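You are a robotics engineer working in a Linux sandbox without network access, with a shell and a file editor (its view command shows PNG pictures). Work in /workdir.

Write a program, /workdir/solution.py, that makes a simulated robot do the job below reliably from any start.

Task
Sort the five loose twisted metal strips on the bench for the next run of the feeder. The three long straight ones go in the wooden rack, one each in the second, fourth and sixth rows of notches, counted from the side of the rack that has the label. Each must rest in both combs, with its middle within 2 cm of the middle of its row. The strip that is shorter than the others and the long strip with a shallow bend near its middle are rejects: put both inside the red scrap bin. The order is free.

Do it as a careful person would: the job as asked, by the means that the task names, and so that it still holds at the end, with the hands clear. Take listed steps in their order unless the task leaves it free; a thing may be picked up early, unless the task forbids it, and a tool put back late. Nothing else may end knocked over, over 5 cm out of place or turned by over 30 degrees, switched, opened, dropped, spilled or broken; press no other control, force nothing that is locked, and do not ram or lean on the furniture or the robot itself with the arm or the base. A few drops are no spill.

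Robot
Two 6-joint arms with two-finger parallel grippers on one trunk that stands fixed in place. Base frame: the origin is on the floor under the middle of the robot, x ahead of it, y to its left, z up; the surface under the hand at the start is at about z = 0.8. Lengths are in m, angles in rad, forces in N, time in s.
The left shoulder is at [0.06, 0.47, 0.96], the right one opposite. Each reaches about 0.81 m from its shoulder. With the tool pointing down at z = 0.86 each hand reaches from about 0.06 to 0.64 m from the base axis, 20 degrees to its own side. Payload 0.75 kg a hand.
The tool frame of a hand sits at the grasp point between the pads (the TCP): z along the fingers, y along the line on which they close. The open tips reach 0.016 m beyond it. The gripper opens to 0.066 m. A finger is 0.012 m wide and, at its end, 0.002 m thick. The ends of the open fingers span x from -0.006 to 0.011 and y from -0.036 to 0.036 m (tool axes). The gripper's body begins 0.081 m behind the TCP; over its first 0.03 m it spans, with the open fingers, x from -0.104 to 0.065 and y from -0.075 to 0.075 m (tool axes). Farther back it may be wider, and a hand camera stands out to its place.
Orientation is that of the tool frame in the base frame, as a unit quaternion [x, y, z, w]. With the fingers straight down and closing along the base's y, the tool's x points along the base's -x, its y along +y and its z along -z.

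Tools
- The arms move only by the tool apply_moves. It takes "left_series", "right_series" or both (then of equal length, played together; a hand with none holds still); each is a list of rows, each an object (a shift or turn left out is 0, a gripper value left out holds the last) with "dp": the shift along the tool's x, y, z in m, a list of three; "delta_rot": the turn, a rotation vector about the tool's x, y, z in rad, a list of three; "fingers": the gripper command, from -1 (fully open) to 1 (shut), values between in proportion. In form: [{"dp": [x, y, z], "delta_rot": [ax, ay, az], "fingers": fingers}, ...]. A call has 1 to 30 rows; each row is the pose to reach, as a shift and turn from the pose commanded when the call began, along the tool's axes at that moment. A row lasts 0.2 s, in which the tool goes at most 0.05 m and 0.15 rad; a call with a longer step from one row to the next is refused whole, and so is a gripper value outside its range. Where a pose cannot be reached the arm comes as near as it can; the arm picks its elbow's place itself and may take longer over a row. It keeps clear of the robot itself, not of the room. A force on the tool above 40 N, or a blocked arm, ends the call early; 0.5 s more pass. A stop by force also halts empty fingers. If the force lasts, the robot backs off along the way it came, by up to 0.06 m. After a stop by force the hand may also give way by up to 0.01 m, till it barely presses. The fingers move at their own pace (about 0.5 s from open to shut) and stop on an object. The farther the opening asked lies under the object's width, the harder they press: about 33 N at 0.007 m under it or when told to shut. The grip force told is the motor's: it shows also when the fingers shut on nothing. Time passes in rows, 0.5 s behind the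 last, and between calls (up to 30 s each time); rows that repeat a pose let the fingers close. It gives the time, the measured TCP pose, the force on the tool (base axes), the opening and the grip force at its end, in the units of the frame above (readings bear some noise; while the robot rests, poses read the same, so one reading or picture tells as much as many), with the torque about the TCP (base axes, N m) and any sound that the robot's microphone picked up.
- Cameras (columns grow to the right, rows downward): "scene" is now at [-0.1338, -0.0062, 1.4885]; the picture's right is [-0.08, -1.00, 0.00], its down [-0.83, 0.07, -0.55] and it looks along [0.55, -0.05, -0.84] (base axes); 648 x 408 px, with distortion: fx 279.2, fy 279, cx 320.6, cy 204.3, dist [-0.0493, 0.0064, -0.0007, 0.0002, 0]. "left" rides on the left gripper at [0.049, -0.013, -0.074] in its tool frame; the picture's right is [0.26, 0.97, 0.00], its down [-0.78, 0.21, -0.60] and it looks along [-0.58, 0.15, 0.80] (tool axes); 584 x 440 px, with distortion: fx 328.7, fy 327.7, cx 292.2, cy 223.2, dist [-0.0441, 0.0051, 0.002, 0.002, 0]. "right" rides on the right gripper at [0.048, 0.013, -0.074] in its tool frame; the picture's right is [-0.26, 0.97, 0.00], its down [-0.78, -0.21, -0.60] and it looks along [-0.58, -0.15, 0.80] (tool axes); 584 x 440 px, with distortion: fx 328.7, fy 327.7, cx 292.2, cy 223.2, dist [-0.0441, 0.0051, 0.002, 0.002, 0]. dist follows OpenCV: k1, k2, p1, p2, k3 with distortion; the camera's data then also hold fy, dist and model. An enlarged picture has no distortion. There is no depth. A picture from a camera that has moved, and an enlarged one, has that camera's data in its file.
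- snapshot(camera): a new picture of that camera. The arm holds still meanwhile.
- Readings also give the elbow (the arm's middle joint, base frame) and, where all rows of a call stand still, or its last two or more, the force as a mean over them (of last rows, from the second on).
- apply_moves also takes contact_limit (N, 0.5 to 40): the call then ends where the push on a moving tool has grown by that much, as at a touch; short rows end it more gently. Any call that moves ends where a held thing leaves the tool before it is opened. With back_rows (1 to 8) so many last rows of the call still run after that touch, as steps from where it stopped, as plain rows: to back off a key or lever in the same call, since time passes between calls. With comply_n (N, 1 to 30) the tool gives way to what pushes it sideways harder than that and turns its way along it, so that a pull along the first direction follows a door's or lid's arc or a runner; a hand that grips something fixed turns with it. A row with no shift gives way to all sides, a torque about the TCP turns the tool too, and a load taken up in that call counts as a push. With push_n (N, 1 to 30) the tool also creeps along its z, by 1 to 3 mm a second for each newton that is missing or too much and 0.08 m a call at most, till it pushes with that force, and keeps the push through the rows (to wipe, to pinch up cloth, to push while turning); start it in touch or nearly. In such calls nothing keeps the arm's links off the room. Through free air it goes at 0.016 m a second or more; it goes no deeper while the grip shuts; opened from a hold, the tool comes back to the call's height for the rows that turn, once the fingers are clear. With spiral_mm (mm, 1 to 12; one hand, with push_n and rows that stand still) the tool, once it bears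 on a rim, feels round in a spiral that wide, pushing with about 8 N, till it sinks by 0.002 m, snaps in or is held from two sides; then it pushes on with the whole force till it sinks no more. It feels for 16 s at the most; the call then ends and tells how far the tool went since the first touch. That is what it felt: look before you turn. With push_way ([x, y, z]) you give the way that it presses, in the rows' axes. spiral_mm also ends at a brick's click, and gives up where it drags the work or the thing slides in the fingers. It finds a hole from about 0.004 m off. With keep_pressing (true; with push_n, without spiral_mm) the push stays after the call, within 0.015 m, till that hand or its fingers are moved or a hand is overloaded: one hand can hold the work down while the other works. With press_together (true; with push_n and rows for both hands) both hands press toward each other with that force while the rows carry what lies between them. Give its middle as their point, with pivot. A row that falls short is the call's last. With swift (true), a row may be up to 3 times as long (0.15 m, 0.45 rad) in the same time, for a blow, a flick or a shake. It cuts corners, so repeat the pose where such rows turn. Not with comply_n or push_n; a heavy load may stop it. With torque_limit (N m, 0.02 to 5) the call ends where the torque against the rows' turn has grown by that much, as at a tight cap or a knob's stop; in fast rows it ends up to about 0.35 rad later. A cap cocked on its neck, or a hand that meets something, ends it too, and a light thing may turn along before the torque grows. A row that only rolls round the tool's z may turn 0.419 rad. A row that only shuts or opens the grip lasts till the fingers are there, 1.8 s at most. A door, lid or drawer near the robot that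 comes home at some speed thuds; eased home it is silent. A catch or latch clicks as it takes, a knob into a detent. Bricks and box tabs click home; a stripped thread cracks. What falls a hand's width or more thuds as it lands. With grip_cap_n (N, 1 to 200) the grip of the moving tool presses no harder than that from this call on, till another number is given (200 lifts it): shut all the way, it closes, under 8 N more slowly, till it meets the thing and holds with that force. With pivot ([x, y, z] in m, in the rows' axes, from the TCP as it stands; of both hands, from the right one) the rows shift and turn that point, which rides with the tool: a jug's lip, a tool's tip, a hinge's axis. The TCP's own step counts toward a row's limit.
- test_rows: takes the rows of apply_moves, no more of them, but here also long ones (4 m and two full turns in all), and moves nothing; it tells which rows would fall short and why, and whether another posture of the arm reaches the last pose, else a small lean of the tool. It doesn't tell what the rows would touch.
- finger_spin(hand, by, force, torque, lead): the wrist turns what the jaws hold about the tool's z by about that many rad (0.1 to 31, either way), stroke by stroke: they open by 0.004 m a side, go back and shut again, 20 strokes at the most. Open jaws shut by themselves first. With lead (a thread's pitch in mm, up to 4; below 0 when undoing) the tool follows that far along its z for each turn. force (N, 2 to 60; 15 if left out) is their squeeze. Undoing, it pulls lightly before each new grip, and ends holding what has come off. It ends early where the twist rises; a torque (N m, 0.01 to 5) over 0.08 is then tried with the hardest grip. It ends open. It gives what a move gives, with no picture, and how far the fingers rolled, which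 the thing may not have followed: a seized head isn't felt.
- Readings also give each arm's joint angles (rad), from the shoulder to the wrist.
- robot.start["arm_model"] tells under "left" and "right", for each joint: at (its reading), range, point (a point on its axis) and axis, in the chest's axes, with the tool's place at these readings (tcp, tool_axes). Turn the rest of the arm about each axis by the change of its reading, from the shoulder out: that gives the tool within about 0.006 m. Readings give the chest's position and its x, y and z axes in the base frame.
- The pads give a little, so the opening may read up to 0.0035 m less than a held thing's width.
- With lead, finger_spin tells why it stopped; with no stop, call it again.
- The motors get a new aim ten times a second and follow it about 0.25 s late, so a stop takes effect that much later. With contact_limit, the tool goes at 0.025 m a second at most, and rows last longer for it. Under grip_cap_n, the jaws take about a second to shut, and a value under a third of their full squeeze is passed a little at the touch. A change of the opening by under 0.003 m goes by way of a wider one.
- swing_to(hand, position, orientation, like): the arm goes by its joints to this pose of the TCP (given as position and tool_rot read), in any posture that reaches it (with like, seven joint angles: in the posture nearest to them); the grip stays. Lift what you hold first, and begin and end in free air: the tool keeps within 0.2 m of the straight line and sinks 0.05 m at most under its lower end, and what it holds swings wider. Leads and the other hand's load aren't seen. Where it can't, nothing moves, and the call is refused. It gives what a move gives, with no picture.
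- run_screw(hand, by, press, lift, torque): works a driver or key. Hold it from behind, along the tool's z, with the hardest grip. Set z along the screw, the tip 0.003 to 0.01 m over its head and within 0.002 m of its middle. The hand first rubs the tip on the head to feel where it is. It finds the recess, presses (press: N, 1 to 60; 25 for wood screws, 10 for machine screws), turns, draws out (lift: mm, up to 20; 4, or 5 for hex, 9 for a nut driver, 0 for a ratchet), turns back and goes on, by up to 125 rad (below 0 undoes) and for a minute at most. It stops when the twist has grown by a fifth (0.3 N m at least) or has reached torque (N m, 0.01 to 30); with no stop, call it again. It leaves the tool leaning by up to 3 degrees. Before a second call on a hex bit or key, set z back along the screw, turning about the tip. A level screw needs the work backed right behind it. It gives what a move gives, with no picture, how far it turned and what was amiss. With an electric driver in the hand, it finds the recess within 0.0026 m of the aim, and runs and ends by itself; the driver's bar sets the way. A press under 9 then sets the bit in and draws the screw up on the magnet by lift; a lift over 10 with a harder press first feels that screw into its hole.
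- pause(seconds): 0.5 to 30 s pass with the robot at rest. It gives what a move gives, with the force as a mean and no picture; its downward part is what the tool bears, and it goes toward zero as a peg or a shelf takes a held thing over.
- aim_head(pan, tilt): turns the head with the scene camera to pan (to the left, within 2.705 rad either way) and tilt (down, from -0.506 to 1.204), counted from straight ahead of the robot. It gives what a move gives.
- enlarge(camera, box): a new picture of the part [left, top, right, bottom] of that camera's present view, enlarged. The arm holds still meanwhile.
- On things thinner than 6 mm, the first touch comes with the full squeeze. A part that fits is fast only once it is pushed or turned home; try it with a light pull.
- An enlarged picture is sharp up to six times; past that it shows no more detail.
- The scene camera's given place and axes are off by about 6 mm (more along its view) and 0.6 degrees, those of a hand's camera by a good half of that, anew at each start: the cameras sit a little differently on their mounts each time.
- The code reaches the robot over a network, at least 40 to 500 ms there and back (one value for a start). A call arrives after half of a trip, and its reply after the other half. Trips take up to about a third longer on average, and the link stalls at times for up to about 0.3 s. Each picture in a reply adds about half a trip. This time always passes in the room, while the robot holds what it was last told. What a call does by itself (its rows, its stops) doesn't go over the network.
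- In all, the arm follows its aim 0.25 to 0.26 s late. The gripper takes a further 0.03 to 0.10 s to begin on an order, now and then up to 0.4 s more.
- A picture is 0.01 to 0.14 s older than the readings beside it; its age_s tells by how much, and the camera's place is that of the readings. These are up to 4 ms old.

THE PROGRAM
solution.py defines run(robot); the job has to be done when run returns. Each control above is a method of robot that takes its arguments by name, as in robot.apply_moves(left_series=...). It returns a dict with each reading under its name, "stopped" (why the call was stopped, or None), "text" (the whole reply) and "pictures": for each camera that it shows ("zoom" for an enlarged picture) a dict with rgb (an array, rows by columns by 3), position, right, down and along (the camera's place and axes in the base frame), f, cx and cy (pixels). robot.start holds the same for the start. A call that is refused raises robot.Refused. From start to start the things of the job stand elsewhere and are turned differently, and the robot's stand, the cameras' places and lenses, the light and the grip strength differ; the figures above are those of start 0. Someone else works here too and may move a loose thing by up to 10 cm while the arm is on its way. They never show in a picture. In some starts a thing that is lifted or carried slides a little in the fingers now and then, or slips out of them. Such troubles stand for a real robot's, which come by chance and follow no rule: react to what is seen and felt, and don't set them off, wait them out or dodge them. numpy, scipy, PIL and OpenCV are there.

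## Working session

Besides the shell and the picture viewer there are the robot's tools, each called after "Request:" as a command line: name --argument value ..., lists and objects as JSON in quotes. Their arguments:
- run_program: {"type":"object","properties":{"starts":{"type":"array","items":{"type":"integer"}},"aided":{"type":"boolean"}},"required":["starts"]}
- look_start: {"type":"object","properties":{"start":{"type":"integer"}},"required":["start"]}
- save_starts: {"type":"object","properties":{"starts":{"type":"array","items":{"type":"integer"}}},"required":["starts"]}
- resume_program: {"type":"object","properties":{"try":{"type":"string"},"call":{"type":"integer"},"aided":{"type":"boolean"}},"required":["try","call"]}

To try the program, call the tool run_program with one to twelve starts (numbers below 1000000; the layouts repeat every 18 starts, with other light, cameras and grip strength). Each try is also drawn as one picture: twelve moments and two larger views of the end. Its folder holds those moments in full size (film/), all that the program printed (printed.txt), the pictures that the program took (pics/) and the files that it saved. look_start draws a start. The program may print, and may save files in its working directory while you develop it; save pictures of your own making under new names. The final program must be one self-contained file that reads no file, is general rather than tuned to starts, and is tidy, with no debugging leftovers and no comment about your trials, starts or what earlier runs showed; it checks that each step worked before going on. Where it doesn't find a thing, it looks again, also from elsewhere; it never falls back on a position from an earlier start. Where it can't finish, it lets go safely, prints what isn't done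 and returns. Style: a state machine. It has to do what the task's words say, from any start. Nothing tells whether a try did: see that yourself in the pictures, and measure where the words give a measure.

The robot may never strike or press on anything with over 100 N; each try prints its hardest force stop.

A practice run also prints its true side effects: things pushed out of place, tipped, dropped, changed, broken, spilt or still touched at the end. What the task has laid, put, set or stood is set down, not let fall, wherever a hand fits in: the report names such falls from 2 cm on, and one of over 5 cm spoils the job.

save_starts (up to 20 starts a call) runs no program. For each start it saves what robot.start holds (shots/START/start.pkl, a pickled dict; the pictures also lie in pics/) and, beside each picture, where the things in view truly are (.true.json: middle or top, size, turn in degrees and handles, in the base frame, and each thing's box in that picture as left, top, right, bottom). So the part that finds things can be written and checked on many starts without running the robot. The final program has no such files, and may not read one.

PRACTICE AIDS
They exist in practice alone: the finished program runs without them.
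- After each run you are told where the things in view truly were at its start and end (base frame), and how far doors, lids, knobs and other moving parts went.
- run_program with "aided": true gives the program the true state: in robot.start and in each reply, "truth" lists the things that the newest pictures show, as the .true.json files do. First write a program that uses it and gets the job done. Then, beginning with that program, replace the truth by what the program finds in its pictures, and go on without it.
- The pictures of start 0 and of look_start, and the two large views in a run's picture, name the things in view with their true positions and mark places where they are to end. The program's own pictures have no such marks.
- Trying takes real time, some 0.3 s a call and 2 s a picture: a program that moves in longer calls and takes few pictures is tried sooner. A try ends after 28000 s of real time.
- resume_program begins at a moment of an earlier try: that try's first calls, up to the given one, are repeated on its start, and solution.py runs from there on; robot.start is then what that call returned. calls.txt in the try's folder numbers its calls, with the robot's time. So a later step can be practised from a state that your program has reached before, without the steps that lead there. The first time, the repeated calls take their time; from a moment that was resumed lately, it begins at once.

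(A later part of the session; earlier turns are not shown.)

```bash
cd /workdir && cat src/e_arm.py src/f_calibration.py
```

```text
# ---------------------------------------------------------------- arms

class Setback(Exception):
    """A step did not work."""


class Arm:
    """One arm: its true kinematics, and moves that make up for the friction in its joints.

    errors holds the joints' zero errors (6), a nudge to the arm's foot (6) and a
    nudge to the camera on its mount (6).
    """

    ERROR_SPREAD = np.r_[[0.03] * 3, [0.06] * 3, 0.008, 0.008, 0.004, [0.003] * 3, [0.005] * 3, [0.006] * 3]
    LAG = np.radians([[-0.15, -1.8, -0.5, -0.2, -0.3, -0.25], [0.15, 0.4, 0.5, 0.2, 0.3, 0.25]])

    def __init__(self, robot, hand):
        self.robot, self.hand = robot, hand
        model = robot.start["arm_model"][hand]
        chest = np.array(robot.start["chest position"])
        self.used = np.linalg.norm(model["axis"], axis=1) > 0.5
        self.home = np.array(model["at"])[self.used]
        self.limits = np.array(model["range"])[self.used]
        self.pivots = np.array(model["point"])[self.used] + chest
        self.axes = unit(np.array(model["axis"])[self.used])
        self.shoulder = self.pivots[1]
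        self.home_tool = frame(model["tcp"] + chest, square(np.array(model["tool_axes"]).T))
        self.mount = invert(self.home_tool) @ camera_pose(robot.start["pictures"][hand])
        self.errors = np.zeros(18)
        self.lag = self.LAG.copy()
        self.heading = np.zeros(6, int)
        self.command, self.stopped, self.shut = None, False, False
        self.read(robot.start)

    def read(self, reply):
        self.reply = reply
        self.q = np.array(reply[self.hand + "_joint angles"])[self.used]
        self.opening = reply[self.hand + "_gripper_width"]

    def sync(self, picture):
        """Take the motor angles from the stated pose of the hand's camera, which is finer and fresher."""
        q = self.solve(camera_pose(picture) @ invert(self.mount), errors=np.zeros(18))
        self.q = self.q if q is None else q

    @property
    def holds(self):
        return self.shut and 0.0018 < self.opening < 0.021

    def chain(self, q):
        """By the arm's model alone: the tool's pose and the joints' axes and pivots."""
        turn, shift, axes, pivots = np.eye(3), np.zeros(3), [], []
        for axis, pivot, angle in zip(self.axes, self.pivots, q - self.home):
            axes.append(turn @ axis)
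            pivots.append(turn @ pivot + shift)
            turn = turn @ rot(axis * angle)
            shift = pivots[-1] - turn @ pivot
        return frame(shift, turn) @ self.home_tool, np.array(axes), np.array(pivots)

    def foot(self, errors):
        return nudge(frame(self.shoulder), errors[6:12]) @ frame(-self.shoulder)

    def tool(self, q=None, errors=None):
        errors = self.errors if errors is None else errors
        return self.foot(errors) @ self.chain((self.q if q is None else q) + errors[:6])[0]

    def camera(self, q=None, errors=None):
        errors = self.errors if errors is None else errors
        return self.tool(q, errors) @ nudge(self.mount, errors[12:])

    def hulls(self, own_camera):
        """Convex sets of points that together cover the arm in a picture."""
        fingers = [finger_points(side, self.opening) for side in (-1, 1)]
        if own_camera:
            return [carry(self.tool(), np.vstack([points[:28], points[:28] + (-0.04, 0.1 * side, 0)]))
                    for side, points in zip((-1, 1), fingers)]
        joints = carry(self.foot(self.errors), self.chain(self.q + self.errors[:6])[2][[1, 2, 4]])
        links = [corners(FOREARM_RADIUS, joint) for joint in joints]
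        return ([carry(self.tool(), part) for part in fingers + BODY_PARTS]
                + [np.vstack(pair) for pair in itertools.pairwise(links)])

    def solve(self, pose, seed=None, errors=None):
        """The motor angles, near the seed, that truly put the tool at a pose; None if there are none."""
        errors = self.errors if errors is None else errors
        goal = invert(self.foot(errors)) @ pose
        q = (self.q if seed is None else seed).copy()
        weights = np.array([1, 1, 1, 0.2, 0.2, 0.2])
        for _ in range(30):
            tool, axes, pivots = self.chain(q + errors[:6])
            miss = gap(tool, goal) * weights
            if np.linalg.norm(miss) < 2e-5:
                return q
            slopes = np.vstack([np.cross(axes, tool[:3, 3] - pivots).T, axes.T]) * weights[:, None]
            step = slopes.T @ np.linalg.solve(slopes @ slopes.T + 1e-5 * np.eye(6), miss)
            q = np.clip(q + step / max(1, np.abs(step).max() / 0.5), self.limits[:, 0] + 0.04, self.limits[:, 1] - 0.04)
        return None

    def stretch(self, pose):
        """How far the wrist is from the shoulder with the tool at a pose."""
        return np.linalg.norm(carry(pose, -Z * WRIST_LENGTH) - self.shoulder)

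    def posture(self, pose):
        """The motor angles for a pose with the elbow up, the wrist bent down and room to spare; else None."""
        if not 0.14 < self.stretch(pose) < 0.595:
            return None
        turn = np.arctan2(*(carry(pose, -Z * WRIST_LENGTH) - self.shoulder)[1::-1])
        seed = np.array([turn * self.axes[0, 2], 0.5, 1.2, 0, 1.3, 0])
        tool, axes, _ = self.chain(seed)
        across = pose[:3, 0] - axes[5] * (pose[:3, 0] @ axes[5])
        seed[5] = np.clip(np.arctan2(np.cross(tool[:3, 0], across) @ axes[5], tool[:3, 0] @ across), -2.9, 2.9)
        q = self.solve(pose, seed)
        spare = q is not None and np.all((q > self.limits[:, 0] + 0.1) & (q < self.limits[:, 1] - 0.1))
        return q if spare and q[4] > 0.3 and abs(q[3]) < 1.4 else None

    def straight(self, start, pose):
        """Motor angles along the straight way from the angles start to a pose; None if there is none."""
        begin = self.tool(start)
        change = gap(begin, pose)
        count = int(max(np.linalg.norm(change[:3]) / 0.02, np.linalg.norm(change[3:]) / 0.12)) + 1
        path = [start]
        for k in range(1, count + 1):
            q = self.solve(nudge(begin, change * k / count), path[-1])
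                return None
            path.append(q)
        return path

    def drive(self, q):
        """The pose to command so that the joints, going the way they go, come to rest at q."""
        return self.chain(q + self.lag[self.heading, range(6)] * self.load(q))[0]

    def load(self, q):
        """The shoulder's friction grows with the reach."""
        reach = np.linalg.norm((self.chain(q)[2][4] - self.shoulder)[:2])
        return np.array([1, (0.17 + reach) / 0.6, 1, 1, 1, 1])

    def anchor(self):
        """Command a known pose, since rows count from the last command."""
        self.heading = np.array([1, 0, 1, 1, 1, 1])
        pose = self.drive(self.q)
        self.read(self.robot.swing_to(hand=self.hand, position=pose[:3, 3].tolist(),
                                      orientation=Rotation.from_matrix(pose[:3, :3]).as_quat().tolist(),
                                      like=self.reply[self.hand + "_joint angles"]))
        self.command = pose

    def back_off(self):
        """After a stop: rise a little from wherever the last command is."""
        self.command, self.stopped = self.chain(self.q)[0], False
        self.play([shifted(self.command, Z * 0.015), shifted(self.command, Z * 0.03)])
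        self.command = None

    def play(self, poses, **grip):
        """Command a series of poses, one to a row, with rows put in where a step is too long."""
        series = [self.command]
        for pose in poses:
            begin = series[-1]
            change = gap(begin, pose)
            count = int(max(np.linalg.norm(change[:3]) / 0.045, np.linalg.norm(change[3:]) / 0.14)) + 1
            series += [nudge(begin, change * k / count) for k in range(1, count + 1)]
        for first in range(1, len(series), 22):
            part = series[first:first + 22]
            local = [invert(self.command) @ pose for pose in part]
            rows = [{"dp": pose[:3, 3].tolist(), "delta_rot": rotvec(pose[:3, :3]).tolist(), **grip} for pose in local]
            self.read(self.robot.apply_moves(**{self.hand + "_series": rows}))
            self.command = frame(part[-1][:3, 3], square(part[-1][:3, :3]))
            if self.reply["stopped"]:
                self.command, self.stopped = None, True
                raise Setback(f"the {self.hand} arm stopped: {self.reply['stopped']}")

    def follow(self, path, speed=0.03, learn=True):
        """Go along a path of motor angles, at up to speed metres a row, easing in and out."""
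        if self.command is None:
            self.anchor()
        path = np.array(path)
        steps = np.array([gap(a, b) for a, b in itertools.pairwise(self.tool(q) for q in path)])
        lengths = np.maximum(np.linalg.norm(steps[:, :3], axis=1), 0.25 * np.linalg.norm(steps[:, 3:], axis=1))
        gone = np.r_[0, np.cumsum(lengths + 1e-9)]
        marks = [gone[-1]]
        while marks[0] > 0:
            room = min(marks[0], gone[-1] - marks[0])
            marks.insert(0, max(0, marks[0] - min(speed, 0.003 + 0.9 * room)))
        stops = np.column_stack([np.interp(marks, gone, angles) for angles in path.T])
        poses, turned_at, driven = [], stops[0], np.zeros(6, bool)
        for q in stops[1:]:
            moving = np.abs(q - turned_at) > 0.001
            self.heading = np.where(moving, q > turned_at, self.heading)
            turned_at, driven = np.where(moving, q, turned_at), driven | moving
            poses.append(self.drive(q))
        self.play(poses + poses[-1:])
        if learn:
            short = np.clip((path[-1] - self.q) / self.load(self.q), -0.01, 0.01) * driven
            self.lag[self.heading, range(6)] += 0.8 * short
            self.lag = np.clip(self.lag, self.LAG - 0.02, self.LAG + 0.02)

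    def move(self, pose, speed=0.012, learn=True):
        path = self.straight(self.q, pose)
        if path is None:
            raise Setback(f"the {self.hand} arm cannot reach a pose")
        self.follow(path, speed, learn)

    def miss(self, pose):
        """How far the tool, or a point a hand's length from it, is from where a pose has it."""
        change = gap(self.tool(), pose)
        return np.linalg.norm(change[:3]) + 0.1 * np.linalg.norm(change[3:])

    def settle(self, pose, tolerance=0.0015):
        for _ in range(6):
            if self.miss(pose) < tolerance:
                return
            self.move(pose)

    def grip(self, opening):
        if self.command is None:
            self.anchor()
        self.shut = opening == 0
        self.play([self.command] * 4, fingers=float(np.clip(1 - 2 * opening / FULL_OPENING, -1, 1)))


def camera_pose(picture):
    return frame(picture["position"], square(np.column_stack([picture["right"], picture["down"], picture["along"]])))


# ---------------------------------------------------------------- calibration

class Head:
    """The scene camera, with a nudge to its stated pose as its errors."""

    ERROR_SPREAD = np.r_[[0.008] * 3, [0.011] * 3]
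    hand = "scene"

    def __init__(self, picture):
        self.stated, self.errors, self.q = camera_pose(picture), np.zeros(6), None

    def camera(self, q=None, errors=None):
        return nudge(self.stated, self.errors if errors is None else errors)


class Calibration:
    """Solves together for the errors of the arms and cameras and for the places of rack and bin.

    Each observation is a function of some of these unknowns that should be zero,
    with the information that weighs it.
    """

    READING_NOISE = np.diag(np.r_[[0.0005] * 3, [0.0015] * 3] ** 2)

    def __init__(self):
        self.blocks, self.observations = {}, []
        self.values, self.first, self.spread = np.zeros(0), np.zeros(0), np.zeros(0)
        self.covariance = np.zeros((0, 0))

    def add(self, thing):
        values, spread = ((thing.place, (0.02, 0.02, 0.07)) if isinstance(thing, Fixture)
                          else (thing.errors, thing.ERROR_SPREAD))
        self.blocks[thing] = np.arange(len(values)) + len(self.values)
        self.values, self.first = np.r_[self.values, values], np.r_[self.first, values]
        self.spread = np.r_[self.spread, spread]
        self.covariance = np.pad(self.covariance, (0, len(values)))
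        self.covariance[self.blocks[thing], self.blocks[thing]] = np.square(spread)

    def relation(self, viewer, fixture, seen_from):
        """The unknowns involved, and by how much they put the camera off seen_from, a pose in the fixture's axes."""
        q, axes = viewer.q, fixture.pose

        def miss(values):
            return gap(axes @ seen_from, axes @ invert(standing(values[-3:])) @ viewer.camera(q, values[:-3]))

        return np.r_[self.blocks[viewer], self.blocks[fixture]], miss

    def look(self, viewer, view, fixture):
        """Fit a nudge to the camera by a fixture in its picture, as large as the present doubts allow; or None."""
        index, miss = self.relation(viewer, fixture, invert(fixture.pose) @ view.pose)
        slopes = jacobian(miss, self.values[index])[1]
        doubt = slopes @ self.covariance[np.ix_(index, index)] @ slopes.T + 4 * self.READING_NOISE
        return fixture.fit(view, lambda x: nudge(view.pose, x), doubt, 5000)

    def learn(self, viewer, view, fixture, fit):
        """Take in where a fit saw a fixture."""
        information = fit.information / 4
        if viewer.q is not None:
            information = information @ np.linalg.inv(np.eye(6) + self.READING_NOISE @ information)
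        seen_from = invert(fixture.pose) @ nudge(view.pose, fit.x)
        self.observations.append((*self.relation(viewer, fixture, seen_from), information))
        self.solve()
        view.pose = viewer.camera()

    def learn_mount(self, arm, fit):
        """Take in where a fit of the fingertips has the camera on its mount."""
        information = fit.information / 4
        information = information @ np.linalg.inv(np.eye(6) + self.READING_NOISE @ information)
        self.observations.append((self.blocks[arm][12:], lambda values: values - fit.x, information))
        self.solve()

    def solve(self):
        for _ in range(3):
            normal = np.diag(self.spread ** -2.0)
            pull = normal @ (self.first - self.values)
            for index, miss, information in self.observations:
                off, slopes = jacobian(miss, self.values[index])
                fresh = miss is self.observations[-1][1]
                trust = information / (1 if fresh else 1 + off @ information @ off / 30)
                normal[np.ix_(index, index)] += slopes.T @ trust @ slopes
                pull[index] -= slopes.T @ trust @ off
            self.covariance = np.linalg.inv(normal)
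            step = self.covariance @ pull
            self.values = self.values + step
            if np.abs(step).max() < 0.002:
                break
        for thing, index in self.blocks.items():
            if isinstance(thing, Fixture):
                thing.place = self.values[index]
            else:
                thing.errors = self.values[index]
```

```bash
cd /workdir && cat src/g_planner.py src/h_cell.py
```

```text
# ---------------------------------------------------------------- planning

def excess(value, free, scale):
    """A cost that is nil up to free, and one at scale beyond it."""
    return np.maximum((value - free) / scale, 0) ** 2


class Relief:
    """A map of how high the things on the bench stand."""

    STEP, ORIGIN, SHAPE = 0.002, np.array([-0.1, -0.9]), np.array([550, 850])

    def __init__(self, things):
        self.maps = {0: np.full(self.SHAPE, BENCH_Z, np.float32)}
        for thing in things:
            tops = thing.tops()
            np.maximum.at(self.maps[0].ravel(), self.cells(tops), tops[:, 2])

    def cells(self, points):
        index = np.clip(((points[..., :2] - self.ORIGIN) / self.STEP).astype(np.int32), 0, self.SHAPE - 1)
        return index[..., 0] * self.SHAPE[1] + index[..., 1]

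    def depth(self, points, margins):
        """For each margin: how far each point lies under the highest thing within that margin of it."""
        cells, sizes = self.cells(points), [round(margin / self.STEP) for margin in margins]
        for size in set(sizes) - set(self.maps):
            self.maps[size] = cv2.dilate(self.maps[0], disc(2 * size + 1))
        return np.array([self.maps[size].ravel()[cells] - points[..., 2] for size in sizes])


class RowGoal:
    """A row of the rack.

    A goal has the height to come in at, the opening for letting go, and by how much the
    strip may be let go too high. Its poses() gives poses for a strip, what they cost,
    and the points, riding with the strip, that must stay clear of things.
    """

    hover, opening, give = 0.030, 0.044, 0.0005

    def __init__(self, rack, row):
        self.fixture, self.row = rack, row

    def poses(self, strip):
        along, roll = options(np.linspace(-0.009, 0.009, 7), np.arange(-0.8, 0.81, 0.1))
        seat = Rack.seat(self.row)
        poses = self.fixture.pose @ frames(seat[0], along, seat[2], self.fixture.heading(strip), roll)
        return poses, excess(abs(along), 0, 0.005) + excess(abs(roll), 0, 0.8), strip.axis([-0.15, 0.15])


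class BinGoal:
    """Anywhere along the bin, as near its floor as the hand can get."""

    hover, opening, give = BIN_TOP + 0.015, 0.026, 0.008

    def __init__(self, scrap_bin):
        self.fixture = scrap_bin

    def poses(self, strip):
        spare = BIN_HALF[1] - strip.length / 2 - 0.020
        aside, along, roll = options(np.arange(-0.06, 0.061, 0.004), (-spare, 0, spare), np.arange(-0.7, 0.71, 0.1))
        poses = self.fixture.pose @ frames(aside, along, BIN_WALL + STRIP_RADIUS + 0.003,
                                           self.fixture.heading(strip), roll)
        return poses, excess(abs(roll), 0, 0.8), strip.axis(strip.stations(spare=0.005))


class BenchGoal:
    """An open spot on the bench, from which the strip is easy to take up again."""

    hover, opening, give, fixture = 0.040, 0.026, 0.002, None

    @staticmethod
    def poses(strip):
        x, y, roll = options(np.arange(0.25, 0.46, 0.02), np.arange(-0.36, 0.17, 0.04), np.arange(-0.6, 0.61, 0.2))
        poses = frames(x, y, BENCH_Z + STRIP_RADIUS + 0.002, np.copysign(np.pi / 2, strip.pose[1, 0]), roll)
        wanted = -0.30 if strip.kind == "straight" else 0.12
        costs = excess(abs(x - 0.33), 0, 0.06) + excess(abs(y - wanted), 0, 0.06) + excess(abs(roll), 0, 0.8)
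        room = [side * aside * strip.level[:3, 1] + Z * up
                for side in (-1, 1) for aside, up in ((0.01, 0.005), (0.05, 0.06))]
        return poses, costs, (strip.axis(strip.stations(0.016))[:, None] + room).reshape(-1, 3)


class Planner:
    """Finds grasps, ways, views and poses for letting go, for one arm among some things."""

    OPENING, PINCH, PINCH_HEIGHT, MOST_COST = 0.026, 0.014, 0.003, 150
    MARGINS, MARGIN_COSTS = np.array([0.016, 0.012, 0.008, 0.006, 0.004]), np.array([0, 1, 4, 9, 25])

    def __init__(self, arm, things):
        self.arm, self.relief = arm, Relief(things)

    def limb(self, tools):
        """The wrists and elbows that go with tool poses, with the elbow up."""
        wrists = tools[:, :3, 3] - WRIST_LENGTH * tools[:, :3, 2]
        line = wrists - self.arm.shoulder
        span = np.linalg.norm(line, axis=1, keepdims=True)
        along = (span ** 2 + UPPER_ARM ** 2 - FOREARM ** 2) / (2 * span)
        up = unit(np.cross(np.cross(line, Z), line)) * np.sqrt(np.maximum(UPPER_ARM ** 2 - along ** 2, 0))
        return wrists, self.arm.shoulder + unit(line) * along + up

    def strain(self, tools):
        """The cost of poses that stretch the arm, or bring its wrist near a limit or straight."""
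        wrists, elbows = self.limb(tools)
        span = np.linalg.norm(wrists - self.arm.shoulder, axis=1)
        forearm, fingers = unit(wrists - elbows), tools[:, :3, 2]
        hinge = unit(np.cross(forearm, fingers))
        bend, twist, roll = np.arccos(np.clip([(forearm * fingers).sum(1),
                                               (hinge * unit(np.cross(Z, wrists - self.arm.shoulder))).sum(1),
                                               (hinge * tools[:, :3, 1]).sum(1)], -1, 1))
        return (excess(span, 0.50, 0.04) + excess(span, 0.565, 0.003) + excess(span, 0.17, -0.005)
                + excess(bend, 0.55, -0.05) + excess(bend, 1.85, 0.03) + excess(twist, 0.9, 0.08)
                + excess(roll, 2.4, 0.06) + excess(roll, 0, 4))

    def lifts(self, tools, opening, margins, load=None):
        """For each margin: how far each pose must rise to keep it. Fingers and load may rest on things."""
        margins = np.array(margins)
        wrists, elbows = self.limb(tools)
        forearm = wrists[:, None] + np.linspace(0, 0.6, 10)[:, None] * (elbows - wrists)[:, None]
        fingers = np.vstack([finger_points(side, opening) for side in (-1, 1)])
        needs = [self.relief.depth(carry(tools, BODY), margins).max(2) + margins[:, None],
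                 self.relief.depth(forearm - Z * FOREARM_RADIUS, margins + FOREARM_RADIUS).max(2) + margins[:, None],
                 self.relief.depth(carry(tools, fingers), margins - 0.003).max(2)]
        if load is not None:
            needs.append(self.relief.depth(carry(tools, load) - Z * STRIP_RADIUS, margins + 0.006).max(2))
        return np.maximum(np.max(needs, axis=0), 0)

    def eased(self, tools, opening, give, load=None):
        """The poses, raised where more room is worth it, and what room and rise cost."""
        lifts = self.lifts(tools, opening, self.MARGINS, load)
        costs = self.MARGIN_COSTS[:, None] + excess(lifts, 0, give) + excess(lifts, 0.036, 0.0005)
        best = costs.argmin(0), np.arange(len(tools))
        return frames(z=lifts[best]) @ tools, costs[best]

    def grasps(self, strip, bias):
        """Tool poses that pinch the tape where it lies flat against the pads, cheapest first, with their costs.

        Pads that reach only part of the way down the tape meet it askew, so the hand is turned to suit.
        bias(tools) is a further cost.
        """
        rolls = np.arange(-0.6, 0.61, 0.075)
        flip, turn, pitch, roll = options((0, np.pi), range(-3, 5), np.arange(-0.75, 0.76, 0.25), rolls)
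        flat = (np.pi / 2 + roll - strip.level_phase) / TWIST
        station = flat % HALF_TWIST + (turn - 1) * HALF_TWIST
        places = strip.axis(station)
        under = -self.relief.depth(places, [0])[0]
        corner = 0.005 * np.abs(np.sin(pitch)) + (self.PINCH / 2 + 0.002) * np.abs(np.sin(roll))
        overlap = np.clip((under - 0.002 - corner) / np.cos(pitch) / np.cos(roll), -0.005, 0.010)
        askew = TWIST * np.maximum(STRIP_RADIUS - 0.001 - overlap, 0) / 2
        tools = (strip.level @ frames(yaw=strip.slant(station), roll=roll + np.pi)
                 @ frames(yaw=flip + askew, pitch=pitch) @ frames(-PAD_X, 0, overlap - TIP_Z))
        tools[:, :3, 3] += places - strip.middle
        tools, costs = self.eased(tools, self.OPENING, 0.0005)
        costs += (self.strain(tools) + self.strain(frames(z=0.08) @ tools) / 2 + excess(abs(pitch), 0, 0.2)
                  + excess(abs(station), 0, 0.025) + excess(abs(station), strip.length / 2 - 0.04, 0.002)
                  + excess(overlap, 0.0075, -0.0012) + excess(abs(roll), 0, 0.5) + bias(tools))
        best = costs.reshape(-1, len(rolls)).argmin(1) + np.arange(0, len(costs), len(rolls))
        best = best[np.argsort(costs[best])]
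        return list(zip(tools[best], costs[best]))

    def release(self, strip, tool, goal, bound=MOST_COST):
        """The best pose for letting go of a strip that the tool holds like this, and its cost; or None."""
        poses, costs, load = goal.poses(strip)
        tools = poses @ invert(strip.level) @ tool
        costs = costs + (self.strain(tools) + self.strain(frames(z=goal.hover) @ tools)) / 2
        tools, costs = tools[costs < bound], costs[costs < bound]
        if not len(tools):
            return None
        tools, more = self.eased(tools, goal.opening, goal.give, carry(invert(tool), load))
        best = np.argmin(costs + more)
        return (tools[best], (costs + more)[best]) if (costs + more)[best] < bound else None

    def grasp(self, strip, goal, bias):
        """The best grasp for taking a strip to a goal, or None."""
        best, bound = None, self.MOST_COST
        for tool, cost in self.grasps(strip, bias):
            release = self.release(strip, tool, goal, bound - cost - 0.5)
            if release:
                best, bound = tool, cost + release[1]
        return best

    def way(self, pose, load=None):
        """Motor angles that lead up, across and down to a pose, as low as the things allow."""
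        arm, here = self.arm, self.arm.tool()
        level = min(here[2, 3], pose[2, 3])
        for _ in range(12):
            start, end = (shifted(low, Z * max(level - low[2, 3], 0)) for low in (here, pose))
            rise, top = arm.straight(arm.q, start), arm.posture(end)
            descent = None if top is None else arm.straight(top, pose)
            if not (rise and descent):
                break
            across = np.linspace(rise[-1], top, 30)
            lowered = frames(z=-0.012) @ np.array([arm.tool(q) for q in across])
            lift = self.lifts(lowered, arm.opening, [0.014], load).max()
            if not lift:
                return [*rise, *across, *descent]
            level += lift + 0.004
        raise Setback(f"the {arm.hand} arm has no clear way")

    def facing(self, target, distances, height):
        """Tool poses, well above everything, from which the hand's camera looks toward a target."""
        low, high = (1.2, -0.7, -0.7, distances[0]), (5.1, 0.7, 0.7, distances[1])
        yaw, roll, pitch, distance = np.random.default_rng(0).uniform(low, high, (1500, 4)).T
        tools = frames(yaw=yaw, roll=roll + np.pi, pitch=pitch)
        cameras = tools @ self.arm.mount
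        sight = unit(cameras[:, :3, 2] - 0.25 * cameras[:, :3, 1])
        tools[:, :3, 3] = target - distance[:, None] * sight - cameras[:, :3, 3]
        hand = carry(tools, np.vstack([BODY, Z * TIP_Z]))
        return tools[(self.strain(tools) < 3) & (hand[..., 2].min(1) > height)
                     & (hand[..., 0].max(1) < HAND_LIMIT_X) & (self.lifts(tools, FULL_OPENING, [0.07])[0] == 0)]

    def vantages(self, target, distances, height, count):
        """Well spread poses for looking at a target, in a good order for going round them."""
        postures = [q for q in map(self.arm.posture, self.facing(target, distances, height)[:50]) if q is not None]
        chosen = sorted(postures, key=lambda q: np.linalg.norm(q - self.arm.q))[:1]
        while len(chosen) < min(count, len(postures)):
            chosen.append(max(postures, key=lambda q: np.linalg.norm(q - np.array(chosen), axis=1).min()))
        tour = [self.arm.q]
        while chosen:
            tour.append(chosen.pop(np.argmin([np.linalg.norm(q - tour[-1]) for q in chosen])))
        return [self.arm.tool(q) for q in tour[1:]]

    def lookouts(self, points, count):
        """A few different poses from which the hand's camera sees the most of some points, from high up."""
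        tools = self.facing(points.mean(0), (0.2, 0.42), 0.92)
        cameras = tools @ self.arm.mount
        rays = cameras[:, None, :3, 3] - points
        right, down, along = np.moveaxis(-rays @ cameras[:, :3, :3], -1, 0)
        framed = (np.abs(right) < 0.8 * along) & (down > -0.62 * along) & (down < 0.1 * along)
        lines = points + np.multiply.outer(np.arange(0.03, 0.25, 0.008), unit(rays))
        clear = self.relief.depth(lines, [0.004])[0].max(0) < 0
        costs = (-10 * (framed & clear).mean(1) + 5 * np.linalg.norm(rays.mean(1), axis=1)
                 + 2 * np.abs(unit(rays.mean(1))[:, 0]) + self.strain(tools) / 5)
        chosen = []
        for tool in tools[np.argsort(costs)]:
            apart = all(np.linalg.norm(gap(tool, other)[:3]) > 0.06 for other in chosen)
            if len(chosen) < count and apart and self.arm.posture(tool) is not None:
                chosen.append(tool)
        return chosen


# ---------------------------------------------------------------- the bench as the robot knows it

class Cell:
    """The arms, the cameras and what they have shown."""

    TILES = [corners((0.29, 0.31, 0.02), (0.44, y, BENCH_Z + 0.02)) for y in (-0.33, 0.12)]

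    def __init__(self, robot):
        self.robot = robot
        self.right, self.left = self.arms = [Arm(robot, hand) for hand in ("right", "left")]
        self.scene = self.head = self.calibration = self.rack = self.bin = None
        self.tints, self.sighted = {}, {}
        self.loose, self.racked, self.binned = [], {}, []

    @property
    def strips(self):
        return [*self.loose, *self.racked.values(), *self.binned]

    def things(self, without=()):
        return [thing for thing in (self.rack, self.bin, *self.strips) if thing and thing not in without]

    def planner(self, arm, without=()):
        return Planner(arm, self.things(without))

    def travel(self, arm, pose, speed=0.04, load=None):
        arm.follow(self.planner(arm).way(pose, load), speed)

    def park(self, arm, load=None):
        pose = frame((0.30, arm.shoulder[1], 1.15), rot(Y * np.pi))
        if arm.miss(pose) > 0.05:
            self.travel(arm, pose, load=load)
        if load is None and arm.opening < FULL_OPENING - 0.005:
            arm.grip(FULL_OPENING)

    # Pictures

    def view(self, viewer, picture):
        """A picture with the robot masked out. A camera's first one gives the colour of the bench."""
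        view = View(picture, viewer.camera(), self.tints.get(viewer, (0, 0)))
        for arm in self.arms:
            for part in arm.hulls(own_camera=arm is viewer):
                view.cover(part, 4)
        if viewer not in self.tints:
            pixels = view.pixels(bench_grid(BENCH_Z, 0.01, (0.22, 0.45), (-0.55, 0.5)))
            pixels = pixels[view.sees(pixels)]
            self.tints[viewer] = [np.median(sample(view.tint[..., k], pixels)) for k in (0, 1)]
            return self.view(viewer, picture)
        return view

    def hand_view(self, arm):
        picture = self.robot.snapshot(camera=arm.hand)["pictures"][arm.hand]
        arm.sync(picture)
        return self.view(arm, picture)

    def scene_view(self, points):
        """An enlarged picture of some points from the scene camera."""
        whole = View(self.scene, self.head.camera())
        pixels = np.clip(whole.pixels(points), 20, (whole.width - 20, whole.height - 20))
        box = np.r_[pixels.min(0) - 10, pixels.max(0) + 10].astype(int).tolist()
        return self.view(self.head, self.robot.enlarge(camera="scene", box=box)["pictures"]["zoom"])

    def tiles(self):
        """Pictures of the rack's and of the bin's side of the bench."""
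        return [self.scene_view(tile) for tile in self.TILES]

    # Rack and bin

    def begin(self, pan, tilt):
        """Aim the head and begin a new calibration, with no fixture and no strip known."""
        self.robot.aim_head(pan=pan, tilt=tilt)
        self.scene = self.robot.snapshot(camera="scene")["pictures"]["scene"]
        self.head, self.calibration = Head(self.scene), Calibration()
        for viewer in (self.head, *self.arms):
            self.calibration.add(viewer)
        self.sighted, self.loose, self.racked, self.binned = {}, [], {}, []

    def learn(self, viewer, view, fixture):
        """Calibrate by a fixture in a picture; tells whether it was where it might be."""
        fit = self.calibration.look(viewer, view, fixture)
        if fit:
            self.calibration.learn(viewer, view, fixture, fit)
        return fit is not None

    def find_fixture(self, kind, view):
        fixture = kind.find(view)
        if fixture:
            self.calibration.add(fixture)
        if not (fixture and self.learn(self.head, view, fixture)):
            raise Setback(f"the {kind.__name__.lower()} is not in sight")
        if kind is Rack and fixture.print_share(view, 1) > fixture.print_share(view, -1):
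            fixture = Rack(fixture.place + [0, 0, np.pi])
            self.calibration.add(fixture)
            self.learn(self.head, view, fixture)
        return fixture

    def calibrate(self, arm, fixture, distances, height):
        """Fit the camera's mount by the fingertips, then the arm by views of a fixture; tells whether it worked."""
        view, edges = self.hand_view(arm), fingertip_edges(arm.opening)
        view.covered[:] = False
        outline = Outline(view, -view.light / 60, view.covered, lambda x: view.pixels(edges, nudge(arm.mount, x)))
        fit = Fit(outline, np.diag(arm.ERROR_SPREAD[12:] ** 2), 3000)
        if fit.share > 0.6:
            self.calibration.learn_mount(arm, fit)
        good = 0
        for pose in self.planner(arm).vantages(fixture.pose[:3, 3], distances, height, 7):
            self.travel(arm, pose)
            good += self.learn(arm, self.hand_view(arm), fixture)
        self.park(arm)
        return good >= 4

    def track(self, fixture, view, least=0.0):
        """Follow a fixture that has gone farther than least; tells how far it went, or None if it is out of sight."""
        place = fixture.sighted(view)
        if place is None:
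            return None
        change = place - self.sighted.get(fixture, fixture.place)
        way = np.linalg.norm(change[:2]) + 0.15 * abs(change[2])
        if way > least:
            before = fixture.pose
            fixture.place = fixture.place + change * (fixture in self.sighted)
            self.sighted[fixture] = place
            if fixture is self.bin:
                self.binned = [strip.carried(fixture.pose @ invert(before)) for strip in self.binned]
        return way

    # Strips

    def forget(self, strip):
        self.loose, self.binned = ([other for other in group if other is not strip]
                                   for group in (self.loose, self.binned))
        self.racked = {row: other for row, other in self.racked.items() if other is not strip}

    def file(self, strip):
        """Count a strip that was seen from near by as racked, binned or loose."""
        if strip.kind != "straight":
            self.binned = [other for other in self.binned if other.kind != strip.kind]
        row = self.rack.row_of(strip)
        if row:
            self.racked[row] = strip
        elif strip.kind != "straight" and self.bin.holds(strip):
            self.binned.append(strip)
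        else:
            self.loose.append(strip)

    def review(self, views):
        """Forget the strips that are in plain sight but no longer where they were; tells whether there were any."""
        gone = []
        for strip in (*self.loose, *self.racked.values()):
            if strip.in_sight(views) > 0.6 and not self.bin.holds(strip):
                now, s = strip.fitted(views, Strip.STILL), strip.stations()
                slide = np.linalg.norm(now.with_ends(views, [now.length], 0.1).middle - now.middle)
                if (now.match(views) < Strip.LEAST_MATCH or slide > 0.025
                        or np.linalg.norm(now.rims(s) - strip.rims(s), axis=2).max() > 0.005):
                    gone.append(strip)
        for strip in gone:
            self.forget(strip)
        return bool(gone)

    def discover(self, views, height, wanted, xs=WORK_X, ys=WORK_Y, allowed=lambda piece: True):
        """Up to wanted strips, not known before, that the first of the views shows at about a height."""
        found, duds = [], []
        clean = [view.without(self.strips) for view in views]
        for piece in sightings(clean[0], height, xs, ys):
            if len(found) >= wanted or len(duds) == 15:
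                break
            if (not allowed(piece) or piece.in_sight(clean[:1]) < 0.7
                    or any(np.linalg.norm(piece.middle - dud.axis(), axis=1).min() < 0.006 for dud in duds)):
                continue
            strip = identify(piece, clean, Relief(self.things() + found))
            if strip:
                found.append(strip)
                clean = [view.without([strip]) for view in clean]
            else:
                duds.append(piece)
        return found
```

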